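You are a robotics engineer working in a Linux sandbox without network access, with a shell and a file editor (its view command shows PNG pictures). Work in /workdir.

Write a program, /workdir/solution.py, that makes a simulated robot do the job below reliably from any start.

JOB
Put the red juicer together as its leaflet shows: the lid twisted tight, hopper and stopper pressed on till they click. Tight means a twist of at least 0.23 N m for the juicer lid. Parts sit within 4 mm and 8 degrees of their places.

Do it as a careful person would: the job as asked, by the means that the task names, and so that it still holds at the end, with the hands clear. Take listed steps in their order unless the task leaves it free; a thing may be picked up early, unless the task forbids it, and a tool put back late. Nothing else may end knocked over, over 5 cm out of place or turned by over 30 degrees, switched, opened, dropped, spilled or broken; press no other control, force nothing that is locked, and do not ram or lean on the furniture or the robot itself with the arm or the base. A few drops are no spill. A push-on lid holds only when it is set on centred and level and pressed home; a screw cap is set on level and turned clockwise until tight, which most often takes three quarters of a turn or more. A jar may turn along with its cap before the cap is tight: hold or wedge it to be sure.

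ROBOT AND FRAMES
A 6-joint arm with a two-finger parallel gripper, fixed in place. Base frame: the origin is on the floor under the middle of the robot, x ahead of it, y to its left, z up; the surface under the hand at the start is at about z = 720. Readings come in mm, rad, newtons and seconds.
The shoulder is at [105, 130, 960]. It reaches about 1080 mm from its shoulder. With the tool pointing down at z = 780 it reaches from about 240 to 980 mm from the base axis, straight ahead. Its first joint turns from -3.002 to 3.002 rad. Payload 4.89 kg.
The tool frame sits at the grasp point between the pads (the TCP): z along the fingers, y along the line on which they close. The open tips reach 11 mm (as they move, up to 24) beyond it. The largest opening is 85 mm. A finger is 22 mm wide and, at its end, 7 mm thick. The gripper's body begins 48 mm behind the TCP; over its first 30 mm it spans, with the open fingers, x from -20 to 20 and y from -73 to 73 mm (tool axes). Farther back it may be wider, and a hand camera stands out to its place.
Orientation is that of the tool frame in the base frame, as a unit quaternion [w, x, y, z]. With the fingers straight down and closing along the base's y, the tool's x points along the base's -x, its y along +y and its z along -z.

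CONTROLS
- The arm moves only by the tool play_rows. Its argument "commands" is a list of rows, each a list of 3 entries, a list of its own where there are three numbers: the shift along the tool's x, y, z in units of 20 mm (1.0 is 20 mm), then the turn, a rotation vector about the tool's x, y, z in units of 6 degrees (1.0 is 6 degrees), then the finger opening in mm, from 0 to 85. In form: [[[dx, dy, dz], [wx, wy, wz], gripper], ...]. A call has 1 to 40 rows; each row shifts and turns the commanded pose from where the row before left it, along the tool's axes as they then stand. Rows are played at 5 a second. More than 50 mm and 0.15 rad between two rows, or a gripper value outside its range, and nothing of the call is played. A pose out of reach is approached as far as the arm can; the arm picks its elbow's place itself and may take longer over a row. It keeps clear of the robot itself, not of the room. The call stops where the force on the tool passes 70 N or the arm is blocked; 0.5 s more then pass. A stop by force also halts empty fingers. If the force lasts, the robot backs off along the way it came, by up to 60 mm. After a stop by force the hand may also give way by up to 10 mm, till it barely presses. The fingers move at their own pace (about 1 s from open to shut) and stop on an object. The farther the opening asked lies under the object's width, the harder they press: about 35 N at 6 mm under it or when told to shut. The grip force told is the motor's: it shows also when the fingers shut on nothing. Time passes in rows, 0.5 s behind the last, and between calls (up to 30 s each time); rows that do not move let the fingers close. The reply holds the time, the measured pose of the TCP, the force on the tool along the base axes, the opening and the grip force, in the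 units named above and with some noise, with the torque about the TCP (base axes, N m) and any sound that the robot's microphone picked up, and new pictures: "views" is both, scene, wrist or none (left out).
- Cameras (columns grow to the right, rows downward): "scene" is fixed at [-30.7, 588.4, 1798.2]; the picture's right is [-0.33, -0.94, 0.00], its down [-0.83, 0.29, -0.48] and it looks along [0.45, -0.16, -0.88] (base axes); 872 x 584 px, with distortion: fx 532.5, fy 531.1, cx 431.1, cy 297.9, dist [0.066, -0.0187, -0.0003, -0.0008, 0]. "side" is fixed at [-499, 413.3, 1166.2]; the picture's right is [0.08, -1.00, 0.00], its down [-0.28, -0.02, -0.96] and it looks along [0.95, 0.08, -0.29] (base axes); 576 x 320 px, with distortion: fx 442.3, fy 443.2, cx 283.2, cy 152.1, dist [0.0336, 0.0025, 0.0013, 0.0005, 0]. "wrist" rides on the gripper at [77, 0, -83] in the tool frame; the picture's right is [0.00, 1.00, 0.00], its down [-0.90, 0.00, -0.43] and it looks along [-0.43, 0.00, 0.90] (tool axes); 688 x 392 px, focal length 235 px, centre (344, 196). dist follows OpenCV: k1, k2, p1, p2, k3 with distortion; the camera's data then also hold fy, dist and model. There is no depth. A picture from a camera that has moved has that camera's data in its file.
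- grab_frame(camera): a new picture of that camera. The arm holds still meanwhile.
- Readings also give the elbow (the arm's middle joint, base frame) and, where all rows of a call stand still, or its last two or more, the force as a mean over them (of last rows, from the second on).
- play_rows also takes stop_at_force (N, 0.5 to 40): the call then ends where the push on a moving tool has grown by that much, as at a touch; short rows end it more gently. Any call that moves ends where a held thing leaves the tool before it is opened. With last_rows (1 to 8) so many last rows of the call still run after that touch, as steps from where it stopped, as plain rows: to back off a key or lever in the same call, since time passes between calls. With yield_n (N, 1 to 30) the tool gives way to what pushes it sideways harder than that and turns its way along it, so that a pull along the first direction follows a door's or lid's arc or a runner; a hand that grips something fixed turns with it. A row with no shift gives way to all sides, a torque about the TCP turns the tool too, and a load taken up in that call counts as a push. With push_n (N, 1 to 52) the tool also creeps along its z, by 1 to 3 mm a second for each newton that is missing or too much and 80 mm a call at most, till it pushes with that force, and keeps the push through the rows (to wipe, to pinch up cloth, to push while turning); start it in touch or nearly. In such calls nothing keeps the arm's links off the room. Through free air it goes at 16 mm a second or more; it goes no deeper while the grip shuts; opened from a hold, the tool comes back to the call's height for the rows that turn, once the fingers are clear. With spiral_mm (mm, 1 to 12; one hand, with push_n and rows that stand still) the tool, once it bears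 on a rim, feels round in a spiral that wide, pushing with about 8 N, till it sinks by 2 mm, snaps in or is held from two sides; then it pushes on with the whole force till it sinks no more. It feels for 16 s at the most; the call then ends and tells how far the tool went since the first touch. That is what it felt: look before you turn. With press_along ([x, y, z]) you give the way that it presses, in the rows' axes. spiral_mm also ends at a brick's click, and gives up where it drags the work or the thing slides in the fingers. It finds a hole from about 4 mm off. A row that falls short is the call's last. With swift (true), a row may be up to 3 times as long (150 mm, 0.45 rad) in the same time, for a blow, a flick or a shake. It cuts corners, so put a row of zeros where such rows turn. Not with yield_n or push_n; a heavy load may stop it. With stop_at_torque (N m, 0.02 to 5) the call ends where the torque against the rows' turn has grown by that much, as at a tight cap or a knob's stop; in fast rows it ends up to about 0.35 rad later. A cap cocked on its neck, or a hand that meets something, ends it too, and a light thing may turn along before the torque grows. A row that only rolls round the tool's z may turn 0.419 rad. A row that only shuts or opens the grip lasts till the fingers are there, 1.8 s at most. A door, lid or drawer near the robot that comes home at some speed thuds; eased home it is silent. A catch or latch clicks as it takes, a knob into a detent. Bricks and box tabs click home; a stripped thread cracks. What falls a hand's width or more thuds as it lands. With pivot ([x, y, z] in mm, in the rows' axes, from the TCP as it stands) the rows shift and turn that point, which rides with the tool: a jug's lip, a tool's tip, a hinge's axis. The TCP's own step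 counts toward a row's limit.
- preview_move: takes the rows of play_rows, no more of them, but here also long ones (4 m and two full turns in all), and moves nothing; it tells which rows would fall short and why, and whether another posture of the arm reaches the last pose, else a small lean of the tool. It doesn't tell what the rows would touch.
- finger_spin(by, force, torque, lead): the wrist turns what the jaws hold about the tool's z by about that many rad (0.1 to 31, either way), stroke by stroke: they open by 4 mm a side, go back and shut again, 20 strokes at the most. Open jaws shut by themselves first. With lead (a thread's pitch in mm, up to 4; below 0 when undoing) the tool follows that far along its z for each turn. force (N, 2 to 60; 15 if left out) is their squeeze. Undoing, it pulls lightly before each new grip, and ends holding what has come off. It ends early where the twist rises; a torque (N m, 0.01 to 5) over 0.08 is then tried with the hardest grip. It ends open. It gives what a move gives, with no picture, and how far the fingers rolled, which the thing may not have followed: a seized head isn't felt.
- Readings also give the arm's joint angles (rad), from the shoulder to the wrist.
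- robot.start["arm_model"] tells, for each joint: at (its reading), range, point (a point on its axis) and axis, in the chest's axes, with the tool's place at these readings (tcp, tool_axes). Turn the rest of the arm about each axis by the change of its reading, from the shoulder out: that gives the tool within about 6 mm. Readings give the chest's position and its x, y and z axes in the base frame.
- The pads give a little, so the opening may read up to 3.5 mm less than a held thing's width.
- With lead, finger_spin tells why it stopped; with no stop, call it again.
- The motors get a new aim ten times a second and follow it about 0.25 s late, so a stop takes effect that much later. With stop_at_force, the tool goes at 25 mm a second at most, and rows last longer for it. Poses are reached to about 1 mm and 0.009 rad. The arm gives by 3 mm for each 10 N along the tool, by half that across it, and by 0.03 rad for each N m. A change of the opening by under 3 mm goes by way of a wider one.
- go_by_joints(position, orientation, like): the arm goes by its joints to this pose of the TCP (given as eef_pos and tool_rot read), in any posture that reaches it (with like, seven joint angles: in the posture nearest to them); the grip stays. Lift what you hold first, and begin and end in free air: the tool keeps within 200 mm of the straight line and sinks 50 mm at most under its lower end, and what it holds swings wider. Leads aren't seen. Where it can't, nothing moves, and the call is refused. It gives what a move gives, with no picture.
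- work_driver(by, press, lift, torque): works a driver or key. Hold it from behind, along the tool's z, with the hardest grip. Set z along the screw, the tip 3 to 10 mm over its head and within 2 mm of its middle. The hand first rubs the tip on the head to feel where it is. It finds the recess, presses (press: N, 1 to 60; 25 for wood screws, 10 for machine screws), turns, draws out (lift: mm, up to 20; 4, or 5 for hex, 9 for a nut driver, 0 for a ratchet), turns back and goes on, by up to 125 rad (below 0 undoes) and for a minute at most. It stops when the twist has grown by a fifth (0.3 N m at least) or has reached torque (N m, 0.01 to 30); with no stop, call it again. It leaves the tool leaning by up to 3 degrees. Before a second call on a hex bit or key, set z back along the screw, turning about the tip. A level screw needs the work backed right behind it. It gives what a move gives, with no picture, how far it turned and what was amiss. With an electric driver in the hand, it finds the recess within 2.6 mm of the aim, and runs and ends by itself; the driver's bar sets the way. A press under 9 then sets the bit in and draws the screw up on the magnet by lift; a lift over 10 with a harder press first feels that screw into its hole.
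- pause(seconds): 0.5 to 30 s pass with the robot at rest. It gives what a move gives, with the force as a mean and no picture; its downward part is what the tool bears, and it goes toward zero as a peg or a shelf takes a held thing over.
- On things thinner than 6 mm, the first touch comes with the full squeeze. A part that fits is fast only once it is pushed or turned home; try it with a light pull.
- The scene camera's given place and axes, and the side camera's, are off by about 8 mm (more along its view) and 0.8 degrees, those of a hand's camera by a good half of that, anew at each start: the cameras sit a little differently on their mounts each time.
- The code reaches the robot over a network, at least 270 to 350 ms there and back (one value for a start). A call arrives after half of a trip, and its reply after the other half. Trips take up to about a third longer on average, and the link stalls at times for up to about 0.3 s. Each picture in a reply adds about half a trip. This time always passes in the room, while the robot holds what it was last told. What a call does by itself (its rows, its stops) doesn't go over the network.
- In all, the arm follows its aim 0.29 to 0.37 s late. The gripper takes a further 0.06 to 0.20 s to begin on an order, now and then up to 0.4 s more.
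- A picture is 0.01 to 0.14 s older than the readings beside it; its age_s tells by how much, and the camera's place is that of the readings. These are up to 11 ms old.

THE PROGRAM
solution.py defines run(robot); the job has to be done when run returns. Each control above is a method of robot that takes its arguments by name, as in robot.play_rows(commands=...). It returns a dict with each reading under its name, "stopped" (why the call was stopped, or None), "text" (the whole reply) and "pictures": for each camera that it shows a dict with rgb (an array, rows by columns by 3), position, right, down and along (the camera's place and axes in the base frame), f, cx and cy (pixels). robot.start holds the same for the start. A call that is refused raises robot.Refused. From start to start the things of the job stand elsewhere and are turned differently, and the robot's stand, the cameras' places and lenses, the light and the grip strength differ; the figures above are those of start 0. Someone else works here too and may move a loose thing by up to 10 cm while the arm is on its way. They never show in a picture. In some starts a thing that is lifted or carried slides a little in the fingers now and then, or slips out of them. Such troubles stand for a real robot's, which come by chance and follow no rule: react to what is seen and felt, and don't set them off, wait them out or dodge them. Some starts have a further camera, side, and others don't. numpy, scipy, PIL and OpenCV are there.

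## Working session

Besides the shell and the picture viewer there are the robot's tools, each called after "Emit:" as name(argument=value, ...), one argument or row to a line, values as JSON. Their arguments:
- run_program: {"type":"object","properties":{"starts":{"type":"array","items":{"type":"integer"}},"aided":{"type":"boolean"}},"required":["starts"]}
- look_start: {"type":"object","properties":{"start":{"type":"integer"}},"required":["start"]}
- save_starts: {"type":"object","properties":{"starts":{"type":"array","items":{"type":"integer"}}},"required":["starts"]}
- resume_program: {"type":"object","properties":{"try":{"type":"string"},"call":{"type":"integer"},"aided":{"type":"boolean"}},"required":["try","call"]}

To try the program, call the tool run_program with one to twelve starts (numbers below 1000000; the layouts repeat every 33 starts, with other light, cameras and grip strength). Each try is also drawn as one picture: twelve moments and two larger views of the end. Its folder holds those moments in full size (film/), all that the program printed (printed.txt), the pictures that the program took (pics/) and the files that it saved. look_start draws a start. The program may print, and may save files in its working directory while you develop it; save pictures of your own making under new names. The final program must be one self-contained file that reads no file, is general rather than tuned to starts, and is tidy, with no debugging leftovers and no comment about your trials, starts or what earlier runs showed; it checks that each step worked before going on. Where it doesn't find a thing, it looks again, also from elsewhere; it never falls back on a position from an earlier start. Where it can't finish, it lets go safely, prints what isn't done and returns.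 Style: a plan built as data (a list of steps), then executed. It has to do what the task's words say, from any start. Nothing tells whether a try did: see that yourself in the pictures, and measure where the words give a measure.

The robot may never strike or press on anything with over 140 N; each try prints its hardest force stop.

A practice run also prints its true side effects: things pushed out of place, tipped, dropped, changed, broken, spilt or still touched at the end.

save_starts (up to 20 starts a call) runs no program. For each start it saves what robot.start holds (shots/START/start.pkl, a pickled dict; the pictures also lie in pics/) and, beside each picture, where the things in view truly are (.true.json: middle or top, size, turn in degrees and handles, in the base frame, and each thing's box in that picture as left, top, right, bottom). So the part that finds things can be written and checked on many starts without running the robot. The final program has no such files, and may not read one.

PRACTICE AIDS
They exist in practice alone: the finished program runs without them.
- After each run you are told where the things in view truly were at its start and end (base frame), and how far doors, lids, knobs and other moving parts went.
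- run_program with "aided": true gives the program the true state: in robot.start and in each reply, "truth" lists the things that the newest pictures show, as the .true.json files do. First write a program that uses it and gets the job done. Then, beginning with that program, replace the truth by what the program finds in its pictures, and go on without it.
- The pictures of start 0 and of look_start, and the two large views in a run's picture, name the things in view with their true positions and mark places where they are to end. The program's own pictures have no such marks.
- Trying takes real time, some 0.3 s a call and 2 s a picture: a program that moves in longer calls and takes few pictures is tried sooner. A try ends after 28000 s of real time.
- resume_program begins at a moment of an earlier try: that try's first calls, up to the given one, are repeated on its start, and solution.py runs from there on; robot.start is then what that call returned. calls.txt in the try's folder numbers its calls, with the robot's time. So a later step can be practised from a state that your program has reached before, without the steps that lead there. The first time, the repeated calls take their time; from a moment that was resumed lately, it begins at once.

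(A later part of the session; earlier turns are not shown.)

```bash
cd /workdir && cp -r src src_030; grep "SITS stopper" runs/030_start182/log.txt | tail -1; grep -i "snap\|click True" runs/030_start182/log.txt | cut -c1-160| tail -4; grep "SITS hub seal" runs/030_start183/log.txt | tail -1; echo; awk '/#83 /,/#112 /' runs/030_start175/log.txt | cut -c1-130; echo; awk '/#183 /,/#206 /' runs/030_start183/log.txt | cut -c1-150
```

```text
SITS stopper True [0.3 0.2 0.1] tilt 0.0 yaw 90.1 click True
SITS hopper True [ 0.1 -0.2  0. ] tilt 0.0 yaw -0.3 click True
  #206 play2P stop5 [603.3,434.9,911.6]F[2.1,1.6,0.1] w18.6 heard: snap stopped in row 2: FORCE
SITS stopper True [0.3 0.2 0.1] tilt 0.0 yaw 90.1 click True
SITS stopper True [0.3 0.2 0.1] tilt 0.0 yaw 90.1 click True
SITS hub seal True [ 0.2 -0.8  0.2] tilt 0.0 yaw 0.4 click False

  #83 play30P  [773.9,602.9,782.4]F[1.0,0.3,-0.2] w85.3
measure hub seal 784.8,600.4,719.8 y0 t0.0 0.56
!!! aside hub seal
pick hub seal w37.4 pitch20 roll-78
  #84 play9P  [791.3,577.7,789.7]F[0.4,0.4,1.0] w51.2
measure hub seal 784.8,600.4,719.8 y0 t0.0 0.58
  #85 play1 stop6 [786.9,592.4,755.5]F[-0.7,-0.5,-0.6] w51.2
  #86 play2P stop6 [786.7,593.5,746.1]F[0.6,-0.7,-0.4] w51.2
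  #87 play4  [786.7,593.5,746.1]F[0.6,0.9,-0.1] w38.0
  #88 play3P  [785.0,592.3,781.7]F[-0.5,-0.5,-0.1] w38.0
inhand [-0.1,0.3,1.4]r[0.3,-0.0,0.1] at 783.2,599.1,755.9 y0 t0.6 0.5
!!! the hub seal sits badly in the fingers
  #89 play2P  [785.9,592.5,791.6]F[0.5,-1.2,0.1] w38.0
inhand [-0.0,0.2,1.4]r[0.2,-0.1,0.1] at 784.1,599.3,765.9 y0 t0.5 0.51
  #90 play38P  [754.6,92.6,770.9]F[0.6,0.0,-0.9] w38.0
inhand [-0.2,0.7,0.7]r[0.3,0.1,0.1] at 747.8,118.1,763.6 y-165 t89.7 0.56
lower 749.3,117.9,746.7 y-165 t90.0 drop 0.0
  #91 play2 stop6 [756.9,92.0,759.1]F[-0.5,-0.3,0.2] w38.0
  #92 play2 stop6 [756.1,91.7,759.2]F[0.8,-0.5,-0.5] w38.0
  #93 play2P stop5 [756.2,92.8,753.5]F[-1.2,-1.0,1.1] w38.0 stopped in row 2: FORCE
inhand [-0.3,1.2,0.3]r[0.5,0.2,0.1] at 749.2,118.7,745.8 y-165 t89.9 0.53
lowered [-0.4,0.7,-0.8]r[0.1,-0.1,0.1]
  #94 play3  [756.2,92.8,753.5]F[0.3,-0.2,0.2] w40.5
  #95 play2 stop12 [771.3,38.6,772.8]F[-0.8,-0.3,-0.3] w40.5
===== hub seal
  #96 play15P  [759.5,109.7,805.4]F[-0.1,0.0,-0.2] w85.4
  #97 play14P  [753.6,124.2,805.3]F[-0.3,-0.6,-0.3] w85.4
measure hub seal 748.0,118.2,746.5 y-165 t89.8 0.59
!!! aside hub seal
pick hub seal w37.4 pitch20 roll26
  #98 play30P  [767.9,48.1,769.1]F[0.2,-0.3,-0.8] w51.3
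measure hub seal 748.0,118.1,746.2 y-165 t89.7 0.59
  #99 play1 stop6 [757.1,83.9,756.6]F[-0.4,-0.1,-0.6] w51.3
  #100 play2P stop6 [755.5,92.5,752.6]F[-0.2,1.2,-0.1] w51.3
  #101 play4  [755.5,92.4,752.6]F[-0.5,0.2,1.1] w37.9
  #102 play3P  [755.3,92.3,788.4]F[-0.9,0.1,-0.7] w37.9
inhand [-0.1,-0.0,0.1]r[0.2,0.0,0.3] at 748.1,118.3,781.5 y-165 t89.2 0.55
!!! the hub seal sits badly in the fingers
  #103 play2P  [756.2,92.8,797.7]F[-0.7,0.2,-0.8] w37.9
inhand [-0.2,0.2,-0.0]r[0.3,0.1,0.3] at 749.0,119.0,790.5 y-165 t89.0 0.56
  #104 play39P  [429.7,435.4,772.5]F[0.2,0.7,-0.1] w37.9
inhand [-0.1,0.4,0.0]r[1.0,0.3,0.3] at 429.7,442.4,745.3 y-15 t0.9 0.48
lower 429.0,443.2,728.1 y-15 t0.0 drop 0.0
  #105 play2 stop6 [428.5,437.6,761.0]F[-0.1,0.7,0.7] w37.9
  #106 play2 stop6 [428.7,436.7,761.0]F[0.3,-0.9,0.3] w37.9
  #107 play2P stop5 [429.0,436.8,755.1]F[1.0,0.2,1.3] w37.9 stopped in row 2: FORCE
inhand [-0.0,0.1,0.4]r[1.8,0.5,0.3] at 429.0,443.1,728.2 y-15 t0.9 0.42
lowered [0.1,-0.0,0.0]r[0.8,0.3,-0.1]
  #108 play3  [429.0,436.8,755.1]F[0.7,0.0,0.9] w39.2
  #109 play1 stop12 [428.5,423.0,797.3]F[0.3,-0.7,-0.1] w39.2
===== hub seal
  #110 play4P  [427.0,453.4,793.3]F[-0.7,-0.3,-1.0] w85.2
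  #111 play14P  [440.4,442.2,792.1]F[-0.3,-0.2,0.3] w85.2
measure hub seal 429.1,442.6,728.5 y-15 t0.0 0.56
pick hub seal w37.4 pitch0 roll7
  #112 play6P  [429.9,443.2,804.7]F[0.4,0.3,0.8] w51.1

  #183 play40  [724.8,481.9,846.1]F[-0.2,-0.6,-0.2] w44.5
  #184 play1P  [724.8,481.9,846.3]F[-0.6,-0.2,0.4] w44.5
measure pusher 695.0,514.0,729.0 y-45 t0.0 0.6
  #185 play1 stop6 [708.7,502.3,821.5]F[0.2,0.1,-0.6] w44.5
  #186 play2P stop6 [701.3,507.5,815.6]F[0.1,0.4,-1.0] w44.5
  #187 play4  [701.4,507.3,815.6]F[0.3,-0.4,0.7] w24.9
  #188 play3P  [700.1,507.4,851.6]F[-0.3,-0.1,0.0] w24.9
inhand [1.2,0.2,-2.3]r[0.1,-0.1,0.1] at 694.1,513.7,763.4 y-45 t0.2 0.55
  #189 play12P  [611.8,430.8,1114.3]F[3.0,2.6,2.3]T[0.21,-0.11,-0.05] w24.9 heard: pop
inhand [0.9,0.1,-3.0]r[0.1,0.1,0.1] at 605.6,437.6,1025.4 y-45 t0.4 0.5
lower 606.5,437.0,959.4 y-45 t0.0 drop 0.0
  #190 play2 stop6 [613.4,431.5,1111.1]F[1.1,-0.1,-0.4]T[0.11,-0.09,-0.02] w24.9 stopped in row 2: FORCE
  #191 play3P stop5 [614.0,432.4,1109.5]F[0.5,1.1,0.2]T[0.07,-0.09,-0.06] w24.9 stopped in row 1: FORCE
inhand [0.9,0.2,-3.3]r[0.1,0.1,0.1] at 608.8,440.7,1020.5 y-45 t1.5 0.44
  #192 play8 push10 spir4 [614.1,428.7,1109.3]F[5.8,4.9,9.0]T[0.43,-0.37,-0.03] w24.9 the tool went since the first touch: [0.5, -3.5, 0.0]
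  #193 play2P  [613.8,428.6,1109.5]F[5.0,4.1,8.1]T[0.46,-0.32,-0.03] w24.9
inhand [1.4,0.2,-3.6]r[0.2,-0.3,0.1] at 609.5,437.2,1020.2 y-46 t1.9 0.47
  #194 play2P  [614.1,427.9,1109.5]F[6.0,6.4,14.8]T[0.45,-0.18,-0.04] w24.9
inhand [1.5,0.3,-3.6]r[0.2,-0.4,0.1] at 609.9,436.8,1020.2 y-46 t2.1 0.47
  #195 play2 stop6 [613.9,429.0,1109.5]F[1.3,2.5,1.8]T[0.14,-0.09,0.02] w24.9 stopped in row 2: FORCE
  #196 play3P stop5 [615.0,429.1,1109.4]F[0.8,1.7,1.3]T[0.13,-0.1,0.01] w24.9 stopped in row 1: FORCE
inhand [1.5,0.4,-3.7]r[0.3,-0.4,0.1] at 610.6,437.7,1020.0 y-45 t1.9 0.46
  #197 play8 push10 spir4 [613.5,429.2,1109.2]F[2.2,2.8,7.5]T[0.14,-0.05,-0.01] w24.9 the tool went since the first touch: [-0.9, 0.3, -0.1]
  #198 play2P  [613.7,429.3,1109.1]F[2.2,1.6,7.6]T[0.18,-0.1,0.01] w24.9
inhand [1.5,0.5,-3.6]r[0.3,-0.4,0.1] at 609.7,438.2,1019.8 y-46 t2.2 0.47
  #199 play2P  [614.0,429.8,1108.8]F[3.9,2.6,12.1]T[0.21,-0.02,-0.04] w24.9
inhand [1.6,0.6,-3.5]r[0.4,-0.4,0.1] at 610.2,438.9,1019.6 y-46 t2.3 0.47
  #200 play2 stop6 [614.4,430.2,1108.8]F[1.4,1.3,1.5]T[0.1,-0.04,-0.06] w24.9 stopped in row 2: FORCE
  #201 play3P stop5 [615.2,430.4,1108.4]F[2.4,0.6,1.0]T[0.15,-0.08,-0.03] w24.9 stopped in row 1: FORCE
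inhand [1.4,0.6,-3.5]r[0.5,-0.3,0.1] at 611.7,440.2,1019.2 y-46 t2.8 0.48
  #202 play8 push10 spir4 [612.5,435.2,1105.6]F[2.4,2.3,7.4] w24.9 the tool went since the first touch: [-2.6, 4.8, -2.9]
  #203 play2P  [612.5,435.4,1105.5]F[2.7,2.5,6.5] w24.9
inhand [1.4,0.7,-3.2]r[0.5,-0.3,0.1] at 607.6,444.4,1016.6 y-46 t1.9 0.5
  #204 play2P  [612.3,434.9,1105.7]F[2.7,1.9,5.6] w24.9
inhand [1.4,0.7,-3.1]r[0.5,-0.3,0.1] at 607.4,443.9,1016.9 y-46 t1.9 0.5
!!! the pusher does not go into its place
  #205 play2P  [612.5,435.1,1113.7]F[0.8,1.7,0.2]T[0.11,-0.12,-0.02] w24.9
inhand [1.6,0.7,-3.1]r[0.6,-0.4,0.1] at 607.9,444.1,1025.0 y-46 t2.0 0.53
  #206 play23P  [242.4,575.0,833.1]F[0.5,-1.2,-0.2] w24.9
```

```bash
cd /workdir && ls && wc -l src/*.py && grep -l "pop" runs/*/log.txt | head -30
```

```text
ba.py
build.py
collect.py
core.py
core_old.py
d24.pkl
d7.py
dbg.py
dev.py
e1.py
e10.py
e11.py
e12.py
e13.py
e14.py
e15.py
e2.py
e3.py
e4.py
e5.py
e6.py
e7.py
e8.py
e9.py
ed.py
ex1.py
ex_close.py
ex_err.py
ex_job.py
ex_lie.py
fake.py
fit7.pkl
geo.py
lg.sh
log.txt
m2.py
pics
prof.py
runs
shots
shots.pkl
shots.py
show.py
solution.py
src
src_019
src_024
src_025
src_030
start0
t1.py
t10.py
t11.py
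t12.py
t13.py
t14.py
t15.py
t16.py
t17.py
t18.py
t19.py
t2.py
t20.py
t21.py
t22.py
t23.py
t24.py
t25.py
t26.py
t27.py
t3.py
t30.py
t31.py
t32.py
t33.py
t34.py
t35.py
t36.py
t37.py
t38.py
t39.py
t4.py
t40.py
t41.py
t42.py
t43.py
t44.py
t45.py
t46.py
t47.py
t48.py
t49.py
t5.py
t50.py
t51.py
t52.py
t53.py
t54.py
t55.py
t56.py
t57.py
t58.py
t6.py
t7.py
t8.py
t9.py
tr.py
v
  345 src/a_shapes.py
  178 src/b_sight.py
  174 src/c_find.py
  171 src/d_arm.py
  181 src/e_room.py
  163 src/f_grips.py
  186 src/g_eyes.py
  434 src/h_job.py
 1832 total
runs/011_start4/log.txt
runs/030_start183/log.txt
```

```bash
cd /workdir && grep -n "pop\|snap\|click" runs/030_start183/log.txt | cut -c1-260
```

```text
42:SITS pulp cup True [-0.7 -0.1  0.6] tilt 0.0 yaw -0.3 click False
43:SITS pulp cup True [-0.7 -0.1  0.6] tilt 0.0 yaw -0.3 click False
71:SITS juice jug True [0.7 0.1 0.3] tilt 0.0 yaw 0.6 click False
72:SITS juice jug True [0.7 0.1 0.3] tilt 0.0 yaw 0.6 click False
98:SITS froth sieve True [-2.  -0.5  0.3] tilt 0.0 yaw 0.4 click False
99:SITS froth sieve True [-2.  -0.5  0.3] tilt 0.0 yaw 0.4 click False
125:SITS bowl True [-0.3 -0.2  0. ] tilt 0.0 yaw 0.3 click False
126:SITS bowl True [-0.3 -0.2  0. ] tilt 0.0 yaw 0.3 click False
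151:SITS hub seal True [ 0.2 -0.8  0.2] tilt 0.0 yaw 0.4 click False
152:SITS hub seal True [ 0.2 -0.8  0.2] tilt 0.0 yaw 0.4 click False
178:SITS wiper frame True [ 2.2  0.4 -0.1] tilt 0.0 yaw -0.1 click False
179:SITS wiper frame True [ 2.2  0.4 -0.1] tilt 0.0 yaw -0.1 click False
205:SITS strainer True [0.2 1.1 0.2] tilt 0.0 yaw -0.3 click False
206:SITS strainer True [0.2 1.1 0.2] tilt 0.0 yaw -0.3 click False
238:SITS auger True [0.4 0.1 0.7] tilt 0.0 yaw 23.8 click False
239:SITS auger True [0.4 0.1 0.7] tilt 0.0 yaw 23.8 click False
266:SITS lid True [-0.7 -0.3  0.4] tilt 0.0 yaw 0.0 click False
267:SITS lid True [-0.7 -0.3  0.4] tilt 0.0 yaw 0.0 click False
277:SITS lid True [ 0.2 -0.  -0.9] tilt 0.0 yaw 0.0 click False
278:SITS lid True [ 0.2 -0.  -0.9] tilt 0.0 yaw 0.0 click False
297:  #176 play2P stop5 [592.5,384.9,1039.4]F[1.1,0.8,1.9] w4.7 heard: snap stopped in row 2: FORCE
305:SITS hopper True [-0.1 -0.1 -0.3] tilt 0.0 yaw 0.0 click True
306:SITS hopper True [-0.1 -0.1 -0.3] tilt 0.0 yaw 0.0 click True
320:  #189 play12P  [611.8,430.8,1114.3]F[3.0,2.6,2.3]T[0.21,-0.11,-0.05] w24.9 heard: pop
383:  #225 play3P stop5 [605.3,436.2,1050.5]F[0.5,0.2,0.4] w24.9 heard: snap stopped in row 3: FORCE
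391:SITS pusher True [ 0. -1.  1.] tilt 0.0 yaw 0.1 click True
392:SITS pusher True [ 0. -1.  1.] tilt 0.0 yaw 0.1 click True
413:  #242 play2P stop5 [675.1,362.7,912.6]F[0.8,-0.1,0.2] w18.4 heard: snap stopped in row 2: FORCE
421:SITS stopper True [1.2 0.1 0.7] tilt 0.0 yaw 74.8 click True
422:SITS stopper True [1.2 0.1 0.7] tilt 0.0 yaw 74.8 click True
427:SITS pulp cup True [-0.1 -0.7 -0.2] tilt 0.0 yaw -0.6 click False
428:SITS pulp cup True [-0.1 -0.7 -0.2] tilt 0.0 yaw -0.6 click False
429:SITS pulp cup True [-0.1 -0.7 -0.2] tilt 0.0 yaw -0.6 click False
435:SITS froth sieve True [-1.9 -1.6 -0. ] tilt 0.0 yaw 0.2 click False
436:SITS froth sieve True [-1.9 -1.6 -0. ] tilt 0.0 yaw 0.2 click False
437:SITS froth sieve True [-1.9 -1.6 -0. ] tilt 0.0 yaw 0.2 click False
```

```bash
cd /workdir && sed -n 285,440p runs/030_start183/log.txt | cut -c1-240; grep -n -B12 -A8 "pop" runs/011_start4/log.txt | cut -c1-220
```

```text
measure hopper 991.4,227.5,728.3 y-45 t0.0 0.71
  #168 play1 stop6 [977.1,169.3,785.8]F[0.2,1.0,-0.1] w21.7
  #169 play2P stop6 [975.7,175.4,776.8]F[-0.3,0.2,-0.2] w21.7
  #170 play4  [975.7,175.4,776.9]F[-0.6,0.0,0.2] w4.7
  #171 play3P  [976.3,175.3,810.9]F[0.5,-0.2,0.1] w4.7
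inhand [0.8,1.4,-0.1]r[1.0,-0.2,0.1] at 992.1,228.1,762.3 y-45 t1.5 0.68
  #172 play24P  [591.9,385.1,1071.9]F[0.0,-0.3,-1.2] w4.7
inhand [0.8,1.5,-0.3]r[0.8,-0.4,0.1] at 606.3,437.0,1021.6 y-45 t0.7 0.65
lower 606.6,437.1,990.7 y-45 t0.0 drop 0.0
  #173 play2 stop6 [592.2,385.3,1057.1]F[-0.3,-0.6,-0.3] w4.7
  #174 play2 stop6 [592.8,384.3,1057.9]F[0.8,-0.1,0.3] w4.7
  #175 play2 stop6 [591.6,384.3,1056.6]F[-0.7,-0.2,-0.2] w4.7
  #176 play2P stop5 [592.5,384.9,1039.4]F[1.1,0.8,1.9] w4.7 heard: snap stopped in row 2: FORCE
inhand [0.9,1.0,-0.2]r[0.6,-0.5,0.1] at 606.8,437.2,990.1 y-45 t0.2 0.71
lowered [0.1,0.2,-0.6]r[0.0,0.2,0.0]
  #177 play3  [592.5,384.8,1039.0]F[0.4,0.2,0.1] w14.0
  #178 play1 stop12 [586.0,354.2,1071.0]F[0.0,0.7,-0.4] w14.0
  #179 play7P  [609.3,433.4,1087.3]F[0.5,0.8,-1.1] w85.2
  #180 play15P  [609.3,440.3,1088.0]F[-0.8,0.5,0.2] w85.2
measure hopper 606.5,437.0,990.4 y-45 t0.0 0.71
SITS hopper True [-0.1 -0.1 -0.3] tilt 0.0 yaw 0.0 click True
SITS hopper True [-0.1 -0.1 -0.3] tilt 0.0 yaw 0.0 click True
===== pusher
  #181 play13P  [708.0,516.8,871.0]F[-0.3,-0.1,0.2] w85.2
  #182 play21P  [715.9,527.6,868.1]F[0.0,0.7,0.7] w85.2
measure pusher 695.0,514.2,729.2 y-45 t0.0 0.64
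pick pusher w26 pitch45 roll54
  #183 play40  [724.8,481.9,846.1]F[-0.2,-0.6,-0.2] w44.5
  #184 play1P  [724.8,481.9,846.3]F[-0.6,-0.2,0.4] w44.5
measure pusher 695.0,514.0,729.0 y-45 t0.0 0.6
  #185 play1 stop6 [708.7,502.3,821.5]F[0.2,0.1,-0.6] w44.5
  #186 play2P stop6 [701.3,507.5,815.6]F[0.1,0.4,-1.0] w44.5
  #187 play4  [701.4,507.3,815.6]F[0.3,-0.4,0.7] w24.9
  #188 play3P  [700.1,507.4,851.6]F[-0.3,-0.1,0.0] w24.9
inhand [1.2,0.2,-2.3]r[0.1,-0.1,0.1] at 694.1,513.7,763.4 y-45 t0.2 0.55
  #189 play12P  [611.8,430.8,1114.3]F[3.0,2.6,2.3]T[0.21,-0.11,-0.05] w24.9 heard: pop
inhand [0.9,0.1,-3.0]r[0.1,0.1,0.1] at 605.6,437.6,1025.4 y-45 t0.4 0.5
lower 606.5,437.0,959.4 y-45 t0.0 drop 0.0
  #190 play2 stop6 [613.4,431.5,1111.1]F[1.1,-0.1,-0.4]T[0.11,-0.09,-0.02] w24.9 stopped in row 2: FORCE
  #191 play3P stop5 [614.0,432.4,1109.5]F[0.5,1.1,0.2]T[0.07,-0.09,-0.06] w24.9 stopped in row 1: FORCE
inhand [0.9,0.2,-3.3]r[0.1,0.1,0.1] at 608.8,440.7,1020.5 y-45 t1.5 0.44
  #192 play8 push10 spir4 [614.1,428.7,1109.3]F[5.8,4.9,9.0]T[0.43,-0.37,-0.03] w24.9 the tool went since the first touch: [0.5, -3.5, 0.0]
  #193 play2P  [613.8,428.6,1109.5]F[5.0,4.1,8.1]T[0.46,-0.32,-0.03] w24.9
inhand [1.4,0.2,-3.6]r[0.2,-0.3,0.1] at 609.5,437.2,1020.2 y-46 t1.9 0.47
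  #194 play2P  [614.1,427.9,1109.5]F[6.0,6.4,14.8]T[0.45,-0.18,-0.04] w24.9
inhand [1.5,0.3,-3.6]r[0.2,-0.4,0.1] at 609.9,436.8,1020.2 y-46 t2.1 0.47
  #195 play2 stop6 [613.9,429.0,1109.5]F[1.3,2.5,1.8]T[0.14,-0.09,0.02] w24.9 stopped in row 2: FORCE
  #196 play3P stop5 [615.0,429.1,1109.4]F[0.8,1.7,1.3]T[0.13,-0.1,0.01] w24.9 stopped in row 1: FORCE
inhand [1.5,0.4,-3.7]r[0.3,-0.4,0.1] at 610.6,437.7,1020.0 y-45 t1.9 0.46
  #197 play8 push10 spir4 [613.5,429.2,1109.2]F[2.2,2.8,7.5]T[0.14,-0.05,-0.01] w24.9 the tool went since the first touch: [-0.9, 0.3, -0.1]
  #198 play2P  [613.7,429.3,1109.1]F[2.2,1.6,7.6]T[0.18,-0.1,0.01] w24.9
inhand [1.5,0.5,-3.6]r[0.3,-0.4,0.1] at 609.7,438.2,1019.8 y-46 t2.2 0.47
  #199 play2P  [614.0,429.8,1108.8]F[3.9,2.6,12.1]T[0.21,-0.02,-0.04] w24.9
inhand [1.6,0.6,-3.5]r[0.4,-0.4,0.1] at 610.2,438.9,1019.6 y-46 t2.3 0.47
  #200 play2 stop6 [614.4,430.2,1108.8]F[1.4,1.3,1.5]T[0.1,-0.04,-0.06] w24.9 stopped in row 2: FORCE
  #201 play3P stop5 [615.2,430.4,1108.4]F[2.4,0.6,1.0]T[0.15,-0.08,-0.03] w24.9 stopped in row 1: FORCE
inhand [1.4,0.6,-3.5]r[0.5,-0.3,0.1] at 611.7,440.2,1019.2 y-46 t2.8 0.48
  #202 play8 push10 spir4 [612.5,435.2,1105.6]F[2.4,2.3,7.4] w24.9 the tool went since the first touch: [-2.6, 4.8, -2.9]
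  #203 play2P  [612.5,435.4,1105.5]F[2.7,2.5,6.5] w24.9
inhand [1.4,0.7,-3.2]r[0.5,-0.3,0.1] at 607.6,444.4,1016.6 y-46 t1.9 0.5
  #204 play2P  [612.3,434.9,1105.7]F[2.7,1.9,5.6] w24.9
inhand [1.4,0.7,-3.1]r[0.5,-0.3,0.1] at 607.4,443.9,1016.9 y-46 t1.9 0.5
!!! the pusher does not go into its place
  #205 play2P  [612.5,435.1,1113.7]F[0.8,1.7,0.2]T[0.11,-0.12,-0.02] w24.9
inhand [1.6,0.7,-3.1]r[0.6,-0.4,0.1] at 607.9,444.1,1025.0 y-46 t2.0 0.53
  #206 play23P  [242.4,575.0,833.1]F[0.5,-1.2,-0.2] w24.9
inhand [1.8,0.8,-3.1]r[0.7,-0.7,0.1] at 233.5,574.8,744.2 y0 t0.1 0.57
lower 233.8,573.2,728.1 y0 t0.0 drop 0.0
  #207 play2 stop6 [243.3,573.2,821.9]F[0.1,-0.6,-0.2] w24.9
  #208 play2P stop5 [243.2,573.3,815.4]F[-0.2,0.4,0.3] w24.9 stopped in row 2: FORCE
inhand [2.0,0.8,-2.8]r[0.8,-0.9,0.1] at 233.8,573.1,726.9 y0 t0.2 0.56
lowered [-0.0,-0.1,-1.2]r[0.1,0.1,0.2]
  #209 play3  [243.2,573.3,815.4]F[0.5,-0.1,0.7] w35.9
  #210 play1 stop12 [276.4,573.5,846.1]F[0.0,0.8,0.2] w35.9
===== pusher
  #211 play8P  [242.3,574.4,840.0]F[0.5,0.2,-0.1] w85.1
  #212 play14P  [230.6,580.5,839.4]F[-0.5,0.5,-0.3] w85.1
measure pusher 233.4,572.9,729.3 y0 t0.0 0.65
pick pusher w26 pitch0 roll0
  #213 play11P  [232.9,572.5,866.7]F[0.7,0.2,-0.3] w44.5
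measure pusher 233.4,572.9,729.2 y0 t0.0 0.65
  #214 play1 stop6 [233.0,573.8,828.2]F[0.1,0.9,-0.5] w44.5
  #215 play2P stop6 [233.0,572.8,819.4]F[0.6,-0.2,0.0] w44.5
  #216 play4  [233.9,572.6,819.5]F[1.2,0.3,-0.3] w24.9
  #217 play3P  [233.6,572.9,855.0]F[0.9,0.1,-0.7] w24.9
inhand [0.6,0.4,-1.6]r[-0.4,0.3,-0.1] at 234.7,573.3,763.5 y0 t0.4 0.55
  #218 play25P  [604.0,436.1,1117.7]F[0.1,0.9,0.2] w24.9
inhand [0.8,0.6,-1.6]r[-0.2,-0.0,-0.1] at 605.9,436.0,1026.2 y-44 t0.5 0.61
lower 606.5,437.0,959.4 y-45 t0.0 drop 0.0
  #219 play2 stop6 [604.7,435.6,1109.8]F[-0.6,-0.9,-0.4] w24.9 stopped in row 2: FORCE
  #220 play3P stop5 [604.6,435.6,1109.5]F[0.2,0.9,0.1] w24.9 stopped in row 1: FORCE
inhand [0.9,0.7,-1.4]r[-0.1,-0.2,-0.1] at 606.7,435.5,1018.2 y-45 t0.7 0.6
  #221 play8 push10 spir4 [604.3,434.2,1095.1]F[-0.8,0.6,1.7] w24.9 the tool went since the first touch: [0.2, -1.0, -14.0] stopped in row 8: it sank and bears again, or is held from two sides
  #222 play2P  [604.2,434.2,1095.1]F[-1.4,1.2,0.9] w24.9
inhand [0.8,0.1,-1.8]r[-0.7,-0.0,-0.1] at 604.3,432.4,1003.4 y-45 t1.6 0.59
  #223 play2P  [604.2,435.4,1108.9]F[0.1,0.2,-0.5] w24.9
inhand [1.0,0.4,-1.8]r[-0.6,-0.2,-0.1] at 604.6,433.6,1017.2 y-45 t1.5 0.61
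  #224 play2 stop6 [605.4,436.1,1104.6]F[-0.9,0.6,0.3] w24.9
  #225 play3P stop5 [605.3,436.2,1050.5]F[0.5,0.2,0.4] w24.9 heard: snap stopped in row 3: FORCE
inhand [0.6,-0.1,-1.6]r[-0.9,-0.0,-0.1] at 606.1,436.7,959.0 y-45 t0.3 0.65
lowered [-0.0,-0.5,-0.4]r[-0.3,0.1,0.1]
  #226 play3  [605.3,436.2,1050.5]F[-0.4,-0.5,-0.3] w35.9
  #227 play1 stop12 [605.3,435.2,1095.0]F[0.6,-0.6,-0.3] w35.9
  #228 play2P  [614.9,435.4,1072.1]F[-0.8,-0.3,0.6] w85.4
  #229 play14P  [606.5,444.8,1071.8]F[-0.3,0.3,-0.7] w85.4
measure pusher 605.9,436.4,960.4 y-45 t0.0 0.74
SITS pusher True [ 0. -1.  1.] tilt 0.0 yaw 0.1 click True
SITS pusher True [ 0. -1.  1.] tilt 0.0 yaw 0.1 click True
===== stopper
  #230 play20P  [394.4,340.6,769.6]F[0.4,-0.1,0.2] w85.4
  #231 play14P  [423.1,319.5,769.8]F[-0.1,0.3,0.4] w85.4
measure stopper 401.8,318.2,720.6 y-45 t0.0 0.66
  #232 play29P  [697.2,370.0,986.2]F[-0.1,0.4,0.1] w85.4
  #233 play7P  [702.1,376.6,985.2]F[0.9,0.4,-0.1] w85.4
spout 605.2,437.4,863.4 y-45 t0.0 -44.95228980068272
pick stopper w18.6 pitch12 roll-4
  #234 play35P  [389.7,311.7,806.4]F[0.2,0.1,0.6] w32.8
measure stopper 401.8,318.2,720.5 y-45 t0.0 0.67
  #235 play1 stop6 [396.0,315.3,766.8]F[0.5,-0.7,-0.2] w32.8
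  #236 play2P stop6 [397.0,315.3,758.9]F[0.1,-0.3,-0.3] w32.8
  #237 play4  [397.9,315.0,758.8]F[0.3,0.3,0.1] w18.4
  #238 play3P  [399.4,316.6,794.6]F[-0.5,0.9,0.1] w18.4
inhand [0.1,1.1,-0.7]r[-2.1,0.5,-0.1] at 403.7,319.4,756.0 y-45 t2.1 0.37
  #239 play18P  [674.9,364.4,936.4]F[0.1,0.1,-0.1] w18.4
inhand [0.5,1.5,-1.2]r[-1.9,0.4,-0.1] at 673.1,371.3,897.6 y30 t0.3 0.41
lower 673.5,369.2,873.9 y30 t0.0 drop 0.0
  #240 play2 stop6 [675.4,361.4,923.4]F[0.1,0.0,-0.7] w18.4
  #241 play2 stop6 [675.4,362.3,923.6]F[1.0,0.8,0.1] w18.4
  #242 play2P stop5 [675.1,362.7,912.6]F[0.8,-0.1,0.2] w18.4 heard: snap stopped in row 2: FORCE
inhand [-0.3,-1.0,0.4]r[-3.8,1.0,-0.1] at 673.9,367.0,875.3 y30 t1.6 0.4
lowered [-0.8,-2.1,1.4]r[-1.6,0.4,-0.2]
  #243 play3  [675.4,362.7,913.3]F[-0.1,-0.2,0.2] w27.0
  #244 play1 stop12 [677.4,352.4,958.5]F[0.1,-0.4,-0.7] w27.0
  #245 play6P  [695.2,371.3,986.1]F[0.1,0.2,-0.2] w85.2
  #246 play26P  [695.0,386.0,984.0]F[-0.4,0.4,0.2] w85.2
measure stopper 674.5,368.4,874.5 y30 t0.0 0.68
SITS stopper True [1.2 0.1 0.7] tilt 0.0 yaw 74.8 click True
SITS stopper True [1.2 0.1 0.7] tilt 0.0 yaw 74.8 click True
===== pulp cup
  #247 play22P  [480.2,487.0,886.0]F[-0.2,0.2,-0.6] w85.2
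  #248 play21P  [543.2,561.4,892.0]F[0.1,0.5,0.2] w85.2
measure pulp cup 525.0,518.0,737.9 y-46 t0.0 0.67
SITS pulp cup True [-0.1 -0.7 -0.2] tilt 0.0 yaw -0.6 click False
SITS pulp cup True [-0.1 -0.7 -0.2] tilt 0.0 yaw -0.6 click False
SITS pulp cup True [-0.1 -0.7 -0.2] tilt 0.0 yaw -0.6 click False
===== froth sieve
  #249 play40  [697.6,335.3,961.0]F[0.1,-0.2,-0.4] w85.2
  #250 play1P  [697.6,335.4,961.0]F[0.3,0.2,1.2] w85.2
  #251 play15P  [640.4,318.6,908.6]F[0.2,0.6,0.0] w85.2
measure froth sieve 686.2,355.6,814.4 y-44 t0.0 0.63
SITS froth sieve True [-1.9 -1.6 -0. ] tilt 0.0 yaw 0.2 click False
SITS froth sieve True [-1.9 -1.6 -0. ] tilt 0.0 yaw 0.2 click False
SITS froth sieve True [-1.9 -1.6 -0. ] tilt 0.0 yaw 0.2 click False
  #252 play15  [447.9,0.6,1109.0]F[0.0,0.3,0.0] w85.2
!!! The juicer is put together.
MEM 311 CPU 126
371-measure stopper 692.7,-166.1,871.6 y-32 t0.0 0.39
372-SITS stopper False [0.2 5.5 0.3] tilt 0.0 yaw 57.8 click True
373-  #227 play40  [696.1,-180.4,955.9]F[0.5,0.2,0.1] w85.2
374-  #228 play2P  [695.6,-179.6,920.7]F[0.1,0.6,0.6] w85.2
375-  #229 play2P  [695.6,-179.6,920.8]F[0.7,0.5,0.3] w85.2
376-spout 688.2,-68.7,860.8 y-89 t0.0 -89.1230453353302
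377-pick stopper w18.6 pitch12 roll-104
378-  #230 play32P  [688.0,-179.0,956.9]F[0.2,0.1,0.7] w33.5
379-measure stopper 689.5,-167.0,873.5 y-28 t0.0 0.58
380-  #231 play1 stop6 [688.8,-171.9,921.2]F[0.5,-0.1,-0.3] w33.5
381-  #232 play2P stop6 [688.1,-170.9,910.2]F[0.3,0.2,-0.7] w33.5
382-  #233 play4  [688.1,-170.9,910.3]F[-0.3,0.0,0.6] w18.6
383:  #234 play3P  [689.0,-168.2,943.9]F[-0.6,4.8,-2.5] w18.6 heard: pop
384-inhand [-1.4,4.8,0.3]r[18.9,5.5,0.1] at 690.9,-159.1,906.4 y-27 t20.1 0.31
385-  #235 play21P  [693.2,-170.7,933.8]F[-0.4,-0.6,0.5] w18.6
386-inhand [0.6,-2.2,0.6]r[-7.0,-2.0,-0.0] at 685.0,-163.3,898.1 y-147 t27.0 0.3
387-  #236 play18P  [686.0,-173.4,932.5]F[0.1,0.2,0.2] w18.6
388-inhand [0.5,-1.4,0.2]r[-7.9,-2.1,-0.0] at 691.1,-168.4,895.3 y-59 t1.1 0.41
389-lower 689.7,-165.2,871.3 y-59 t0.0 drop 0.0
390-  #237 play2 stop6 [683.8,-170.7,919.6]F[-0.6,-0.4,0.0] w18.6
391-  #238 play2P stop5 [683.7,-170.6,918.4]F[-0.7,0.1,0.5] w18.6 stopped in row 1: FORCE
```

```bash
cd /workdir && cat src/d_arm.py src/e_room.py
```

```text
# ---------------------------------------------------------------- the arm

class Kinematics:
    """The six-joint arm in the posture of its start, elbow up."""

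    GIRTH = 50.0

    def __init__(self, start):
        model = start["arm_model"]
        points = np.array(model["point"]) + start["chest position"]
        side = np.array(model["axis"][1])
        self.foot = points[0]
        self.offset = (points[5] - self.foot) @ side
        flat = points - np.outer(points @ side, side)
        self.upper, self.fore = length(flat[3] - flat[1]), length(flat[4] - flat[3])
        to_tool = np.array(model["tcp"]) - model["point"][5]
        self.wrist, self.hand = abs(to_tool @ model["axis"][5]), abs(to_tool @ model["axis"][6])
        self.roll_limit = np.degrees(model["range"][6][1])

    def joints(self, positions, pointing):
        """The arm's sideways axis, the axis of its fifth joint, and the places of the wrist's joints."""
        centre = positions - self.hand * pointing
        x, y = (centre - self.foot)[..., 0], (centre - self.foot)[..., 1]
        first = np.arctan2(y, x) - np.arcsin(np.clip(self.offset / np.hypot(x, y), -1, 1))
        side = np.stack([-np.sin(first), np.cos(first), 0 * first], -1)
        fifth = unit(np.cross(side, pointing))
        return side, fifth, centre, centre + self.wrist * fifth

    def roll(self, tools):
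        """The last joint's angle in degrees; at 0 the camera is on the robot's side."""
        fifth = self.joints(tools[..., :3, 3], tools[..., :3, 2])[1]
        return np.degrees(np.arctan2(-np.sum(fifth * tools[..., :3, 1], -1), np.sum(fifth * tools[..., :3, 0], -1)))

    def tool(self, position, pointing, roll):
        fifth = self.joints(position, pointing)[1]
        return pose(position, np.c_[fifth, np.cross(pointing, fifth), pointing]) @ turn("z", roll)

    def forearm(self, side, joint):
        """The arm's forward direction, its stretch from shoulder to wrist, and the forearm's slope."""
        ahead = np.cross(side, UP)
        out, up = np.sum((joint - self.foot) * ahead, -1), joint[..., 2] - self.foot[2]
        span = np.hypot(out, up)
        bend = np.arccos(np.clip((span ** 2 + self.fore ** 2 - self.upper ** 2) / (2 * span * self.fore), -1, 1))
        return ahead, out, span, np.arctan2(up, out) - bend

    def margin(self, tools):
        """How far poses are from the arm's limits, roughly in mm; negative beyond them."""
        pointing = tools[..., :3, 2]
        side, fifth, _, joint = self.joints(tools[..., :3, 3], pointing)
        ahead, out, span, slope = self.forearm(side, joint)
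        wrist = np.degrees(np.arctan2(-fifth[..., 2], -np.sum(fifth * ahead, -1)) - slope)
        return np.min([self.upper + self.fore - 9 - span, out - 215,
                       3 * (self.roll_limit - 4 - np.abs(self.roll(tools))),
                       3 * (angle(pointing, side) - 28), 3 * (angle(pointing, -side) - 28),
                       3 * (wrist + 50), 3 * (150 - wrist)], axis=0)

    def balls(self, tools):
        """Centres of balls of radius `GIRTH` that hold the wrist and the forearm."""
        pointing = tools[..., :3, 2]
        side, fifth, centre, joint = self.joints(tools[..., :3, 3], pointing)
        ahead, _, _, slope = self.forearm(side, joint)
        back = -np.cos(slope)[..., None] * ahead - np.sin(slope)[..., None] * UP
        links = [(centre, pointing, (-22, 15, 50)), (joint, fifth, (-60, -20, 22)), (joint, -side, (40, 80, 120, 158)),
                 (joint - 128 * side, back, (45, 90, 135, 180, 225))]
        return np.stack([start + distance * way for start, way, distances in links for distance in distances], -2)

    def swept(self, degrees):
        """A turn about the arm's first joint."""
        return shift(*self.foot) @ turn("z", degrees) @ shift(*-self.foot)

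    def between(self, start, end, step=40.0, degrees=8.0):
        """Poses from one to another: in a straight line if the arm can, or else round its first joint."""
        rolls, least = self.roll(np.array([start, end])), min(self.margin(start), self.margin(end), 0) - 5
        for arc in (0.0, heading(end[:3, 3] - self.foot) - heading(start[:3, 3] - self.foot)):
            last = self.swept(-arc) @ end
            turned = angle(start[:3, 2], last[:3, 2]) + abs(rolls[1] - rolls[0]) + abs(arc)
            count = int(max(length(end[:3, 3] - start[:3, 3]) / step, turned / degrees)) + 1
            tilt = cv2.Rodrigues(swing(start[:3, 2], last[:3, 2]))[0].ravel()
            poses = [self.swept(t * arc) @ self.tool(start[:3, 3] + t * (last - start)[:3, 3],
                                                     spin(t * tilt) @ start[:3, 2], np.interp(t, (0, 1), rolls))
                     for t in np.arange(1, count + 1) / count]
            if self.margin(np.array(poses)).min() > least:
                break
        return poses


class Arm:
    """Moves the tool through poses and keeps the newest readings."""

    def __init__(self, robot):
        self.robot, self.kinematics = robot, Kinematics(robot.start)
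        self.mount = pose(LENS, LENS_AXES)
        self.opening, self.clicked = 85.0, False
        self.note(robot.start)
        self.aim = self.tool.copy()

    def note(self, reply):
        self.clicked |= "snap" in reply["text"] or "click" in reply["text"]
        w, x, y, z = reply["tool_rot"]
        self.tool = pose(reply["eef_pos"], Rotation.from_quat([x, y, z, w]).as_matrix())
        self.width, self.stopped = reply["gripper_width"], reply["stopped"]
        picture = reply["pictures"].get("wrist")
        self.view = picture and View(picture, reply["eef_pos"], self.width, self.mount)
        if picture:
            self.tool = self.view.tool

    def order(self, control, **arguments):
        try:
            self.note(getattr(self.robot, control)(**arguments))
        except self.robot.Refused as refusal:
            raise Trouble(f"a move was refused ({refusal})") from refusal

    def rows(self, poses):
        rows, last = [], self.aim
        for target in poses:
            step = inverse(last) @ target
            rotation = Rotation.from_matrix(step[:3, :3]).as_rotvec(degrees=True)
            count = int(max(length(step[:3, 3]) / 48, length(rotation) / 8.4)) + 1
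            for index in range(count):
                way = step[:3, 3] @ spin(np.radians(rotation) * index / count)
                rows.append([(way / count / 20).tolist(), (rotation / count / 6).tolist(), float(self.opening)])
            last = target
        return rows

    def follow(self, poses, look=False, **options):
        """Pass through the poses; gives False if the arm was stopped on the way."""
        rows = self.rows([*poses, poses[-1]] if look else poses)
        for first in range(0, len(rows), 40):
            views = "wrist" if look and first + 40 >= len(rows) else "none"
            self.order("play_rows", commands=rows[first:first + 40], views=views, **options)
            if self.stopped:
                self.aim = self.tool.copy()
                return False
        self.aim = poses[-1].copy()
        if length(self.tool[:3, 3] - self.aim[:3, 3]) > 4 or options.get("push_n"):
            self.aim = self.tool.copy()
        return True

    def look(self):
        self.follow([self.aim], look=True)
        return self.view

    def toward(self, target):
        """The aim that takes the measured pose to the target."""
        return target @ inverse(self.tool) @ self.aim

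    def settle(self, target, point, within=0.5):
        """Go to a pose nearby, and correct till a point of the tool frame lies where it should, seen from above."""
        for attempt in range(5):
            error = carry(self.tool, point) - carry(target, point)
            if length(error[:2]) < within * (1 + 0.15 * attempt) and abs(error[2]) < 2:
                break
            aim = self.toward(target)
            if not self.follow([aim, aim], stop_at_force=6):
                break

    def set_fingers(self, opening, rows=2):
        self.opening = float(np.clip(opening, 0, 85))
        self.follow([self.aim] * rows)

    def push(self, way, force, poses=None, **options):
        """Bear on something along a direction of the base frame, standing still or passing through poses."""
        self.follow(poses or [self.aim] * 8, push_n=force, press_along=(way @ self.aim[:3, :3]).tolist(), **options)

    def twist(self, torque):
        """Screw on what stands between the fingers; gives whether the torque was reached."""
        self.order("finger_spin", by=8, force=30, torque=torque, lead=3)
        self.aim, self.opening = self.tool.copy(), self.width
        return "torque" in (self.stopped or "")


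# ---------------------------------------------------------------- what stands where

class Room:
    """The table, the things on it, and the leaflet and wall behind the juicer."""

    def __init__(self):
        self.board = 720.0 + BOARD
        self.bench = None   # a pose under the juicer, with x along the board and y toward the wall
        self.places = {}
        self.lost = None    # a part that is being looked for
        self.tried = {}     # for a lying beaker, the direction of the end that was taken for the open one in vain

    def doubt(self):
        """From now on, take the other end of a lying beaker for the open one."""
        self.tried = {name: place[:3, 2] for name, place in self.places.items() if SHAPES[name].baffles(place)}

    def others(self, name, within=330.0):
        """Shapes and poses of the known things that stand near this one."""
        here = self.places[name][:3, 3]
        return [(SHAPES[other], place) for other, place in self.places.items()
                if other != name and length(place[:2, 3] - here[:2]) < within]

    def ground(self, points):
        """The height of the board under each point, or beside it that of the table."""
        along, behind, _ = np.moveaxis(carry(inverse(self.bench), points), -1, 0)
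        return self.board - BOARD * ((np.abs(along + 10) > 493) | (np.abs(behind + 35) > 170))

    def backdrop(self, points):
        """The distance of each point from the leaflet and the wall."""
        along, behind, up = np.moveaxis(carry(inverse(self.bench), points), -1, 0)
        return np.minimum(np.max([0.89 * (170 + 0.5 * up - behind), along + 90, up - 275], axis=0), 330 - behind)

    def round(self, point, but=None):
        """The things that stand round a point, and the height of the highest above the board."""
        things = [(SHAPES[name], place) for name, place in self.places.items()
                  if name != but and length(place[:2, 3] - point[:2]) < SHAPES[name].radius + 90]
        return things, max([0, *(carry(place, shape.skin)[:, 2].max() - self.board for shape, place in things)])

    def clearance(self, points, skip=(), floor=None, enough=40.0):
        """The distance of each point from the nearest obstacle, up to `enough`."""
        gaps = np.minimum(points[..., 2] - (self.board if floor is None else floor), enough)
        if self.bench is not None:
            gaps = np.minimum(gaps, self.backdrop(points))
        if self.lost:  # it may have lodged on top of the juicer
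            reach, top = SHAPES[self.lost].reach, self.board + self.round(self.bench[:3, 3], but=self.lost)[1]
            beside = length(points[..., :2] - self.bench[:2, 3]) - 64 - reach
            gaps = np.minimum(gaps, np.maximum(beside, points[..., 2] - top - 1.5 * reach).clip(3))
        for name, place in self.places.items():
            shape = SHAPES[name]
            if name not in skip:
                near = length(points - carry(place, shape.middle)) < shape.reach + enough
                if near.any():
                    gaps[near] = np.minimum(gaps[near], shape.distance(carry(inverse(place), points[near])))
        return gaps


def spread_out(tools, points):
    """Points of the tool frame as they lie at each of several tool poses."""
    return points @ np.swapaxes(tools[:, :3, :3], 1, 2) + tools[:, None, :3, 3]


class Pilot:
    """Takes the hand, and what it carries, about the room without touching anything."""

    def __init__(self, arm, room):
        self.arm, self.room, self.kinematics = arm, room, arm.kinematics
        self.load = np.zeros((0, 3))

    def room_for(self, tools, body, **options):
        """The least gap between the room and the hand or wrist at each tool pose."""
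        hand = self.room.clearance(spread_out(tools, body), **options).min(axis=1)
        wrist = self.room.clearance(self.kinematics.balls(tools), enough=100).min(axis=1) - Kinematics.GIRTH
        return np.minimum(hand, wrist)

    def raised(self, tool, height):
        """The pose lifted to a height, and drawn in as far as the arm needs for that."""
        position, roll = tool[:3, 3].copy(), self.kinematics.roll(tool)
        position[2] = max(position[2], height)
        for _ in range(30):
            lifted = self.kinematics.tool(position, tool[:3, 2], roll)
            if self.kinematics.margin(lifted) > 0 or length(position[:2]) < 600:
                break
            position[:2] -= 10 * unit(position[:2])
        return lifted

    def trace(self, corners):
        """Poses along a way with these corners; a last leg downward is taken slowly."""
        legs = [(a, b) for a, b in zip(corners, corners[1:]) if not np.allclose(a, b, atol=0.01)]
        poses = [tool for a, b in legs for tool in self.kinematics.between(a, b)]
        if len(poses) > 1 and poses[-2][2, 3] > poses[-1][2, 3] + 15:
            poses[-1:] = self.kinematics.between(poses[-2], poses[-1], step=14)
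        return poses or corners[-1:]

    def spare(self, corners, body):
        """How much more room than it should have a way leaves; minus infinity if it can't be taken."""
        tools = np.array([corners[0], *self.trace(corners)])
        tools = np.concatenate([tools[[0, -1]], tools[1:-1], (tools[1:] + tools[:-1]) / 2])
        gaps, margins = self.room_for(tools, body), self.kinematics.margin(tools)
        if margins.min() < min(margins[0], 0) - 5 or gaps.min() < min(2, gaps[:2].min() - 2):
            return -np.inf
        wanted = np.min([gaps[end] - 2 + 0.3 * length(tools[:, :2, 3] - tools[end, :2, 3]) for end in (0, 1)], axis=0)
        return np.min(gaps - np.minimum(wanted, 26))

    def sagged(self, corners, body):
        """A raised way, let down wherever there is room, so that what slips out doesn't fall far."""
        start, first, last, end = corners
        tools = np.array([first, *self.kinematics.between(first, last, step=30)])
        heights, sinking = tools[:, 2, 3].copy(), np.ones(len(tools), bool)
        while sinking.any():
            lower = tools[sinking]
            lower[:, 2, 3] = heights[sinking] - 12
            sinking[sinking] = ((lower[:, 2, 3] > min(start[2, 3], end[2, 3])) & (self.room_for(lower, body) > 26)
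                                & (self.kinematics.margin(lower) > 0))
            heights[sinking] -= 12
        heights[[0, -1]] = np.maximum(heights[[0, -1]], (start[2, 3], end[2, 3]))
        apart = length(tools[:, None, :2, 3] - tools[None, :, :2, 3])
        heights = np.max(heights - 1.5 * apart, axis=1)
        tools[:, 2, 3] = np.minimum(np.maximum.accumulate(heights), np.maximum.accumulate(heights[::-1])[::-1])
        return [start, *tools, end]

    def route(self, start, end):
        """The lowest clear way between two poses."""
        body = np.vstack([hand_skin(self.arm.opening)[::2], self.load[::2]])
        best, most = None, -np.inf
        for height in [0, *np.arange(min(start[2, 3], end[2, 3]) + 30, self.room.board + 520, 35)]:
            corners = [start, self.raised(start, height), self.raised(end, height), end] if height else [start, end]
            if (spare := self.spare(corners, body)) > most:
                best, most = corners, spare
            if most >= 0:
                break
        if best is None:
            raise Trouble("there is no clear way for the hand")
        if len(self.load) and len(best) > 2 and self.spare(low := self.sagged(best, body), body) > min(most, 0) - 8:
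            best = low
        return self.trace(best)

    def travel(self, target, look=False):
        if not self.arm.follow(self.route(self.arm.aim, target), look=look):
            raise Trouble(f"the arm was stopped on its way ({self.arm.stopped})")
        return self.arm.view

    def viewpoint(self, point, distance, wanted=None, unlike=(), above=0.0, shows=None):
        """A pose to see a point from, with the hand at least so far `above` the board.

        The camera looks along `wanted` if it can, from elsewhere than in the views `unlike`, and
        past whatever might hide the thing that it `shows`.
        """
        outward = unit(np.append(point[:2] - self.kinematics.foot[:2], 0))
        tools = np.array([self.kinematics.tool(point, np.sin(lean) * outward - np.cos(lean) * UP, roll)
                          for lean in np.radians([-20, -10, 0, 12, 24, 36, 48]) for roll in range(-150, 151, 15)])
        cameras = tools @ self.arm.mount
        tools = np.tile(tools, (5, 1, 1, 1))
        for farther, group in zip((0, 35, 70, 120, 190), tools):
            group[:, :3, 3] += point - (distance + farther) * cameras[:, :3, 2] - cameras[:, :3, 3]
        tools[..., 2, 3] = np.maximum(tools[..., 2, 3], self.room.board + above)
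        tools = tools[self.kinematics.margin(tools) > 6]
        cameras = tools @ self.arm.mount
        sights = cameras[:, :3, 2]
        costs = 0.06 * np.abs(self.kinematics.roll(tools) - self.kinematics.roll(self.arm.aim))
        costs += 0.15 * angle(tools[:, :3, 2], -UP) + 0.2 * length(cameras[:, :3, 3] - point)
        costs += 0.8 * np.maximum(angle(sights, -UP) - 28, 0) if wanted is None else angle(sights, wanted)
        for view in unlike:
            costs += 1.5 * np.maximum(38 - angle(sights, point - view.camera[:3, 3]), 0)
        if shows:
            top = carry(self.room.places[shows], SHAPES[shows].edges[:, :3])
            top = top[top[:, 2] >= np.percentile(top[:, 2], 60) - 1]
            top = top[::len(top) // 10 + 1, None]
            rays = top + np.arange(5, 150, 5)[:, None] * unit(cameras[:, None, None, :3, 3] - top)
            blocked = self.room.clearance(rays, skip=(shows,), floor=-np.inf, enough=3).min(axis=-1) < 1.5
            costs += 80 * blocked.mean(axis=1)
        body = np.vstack([hand_skin(self.arm.opening)[::2], self.load[::2]])
        for batch in np.array_split(np.argsort(costs), len(costs) // 20 + 1):
            clear = batch[self.room_for(tools[batch], body) > 22]
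            if len(clear):
                return tools[clear[0]]
        raise Trouble("a place can't be looked at")

    def look_at(self, point, distance, wanted=None, **options):
        return self.travel(self.viewpoint(np.array(point, float), distance, wanted, **options), look=True)
```

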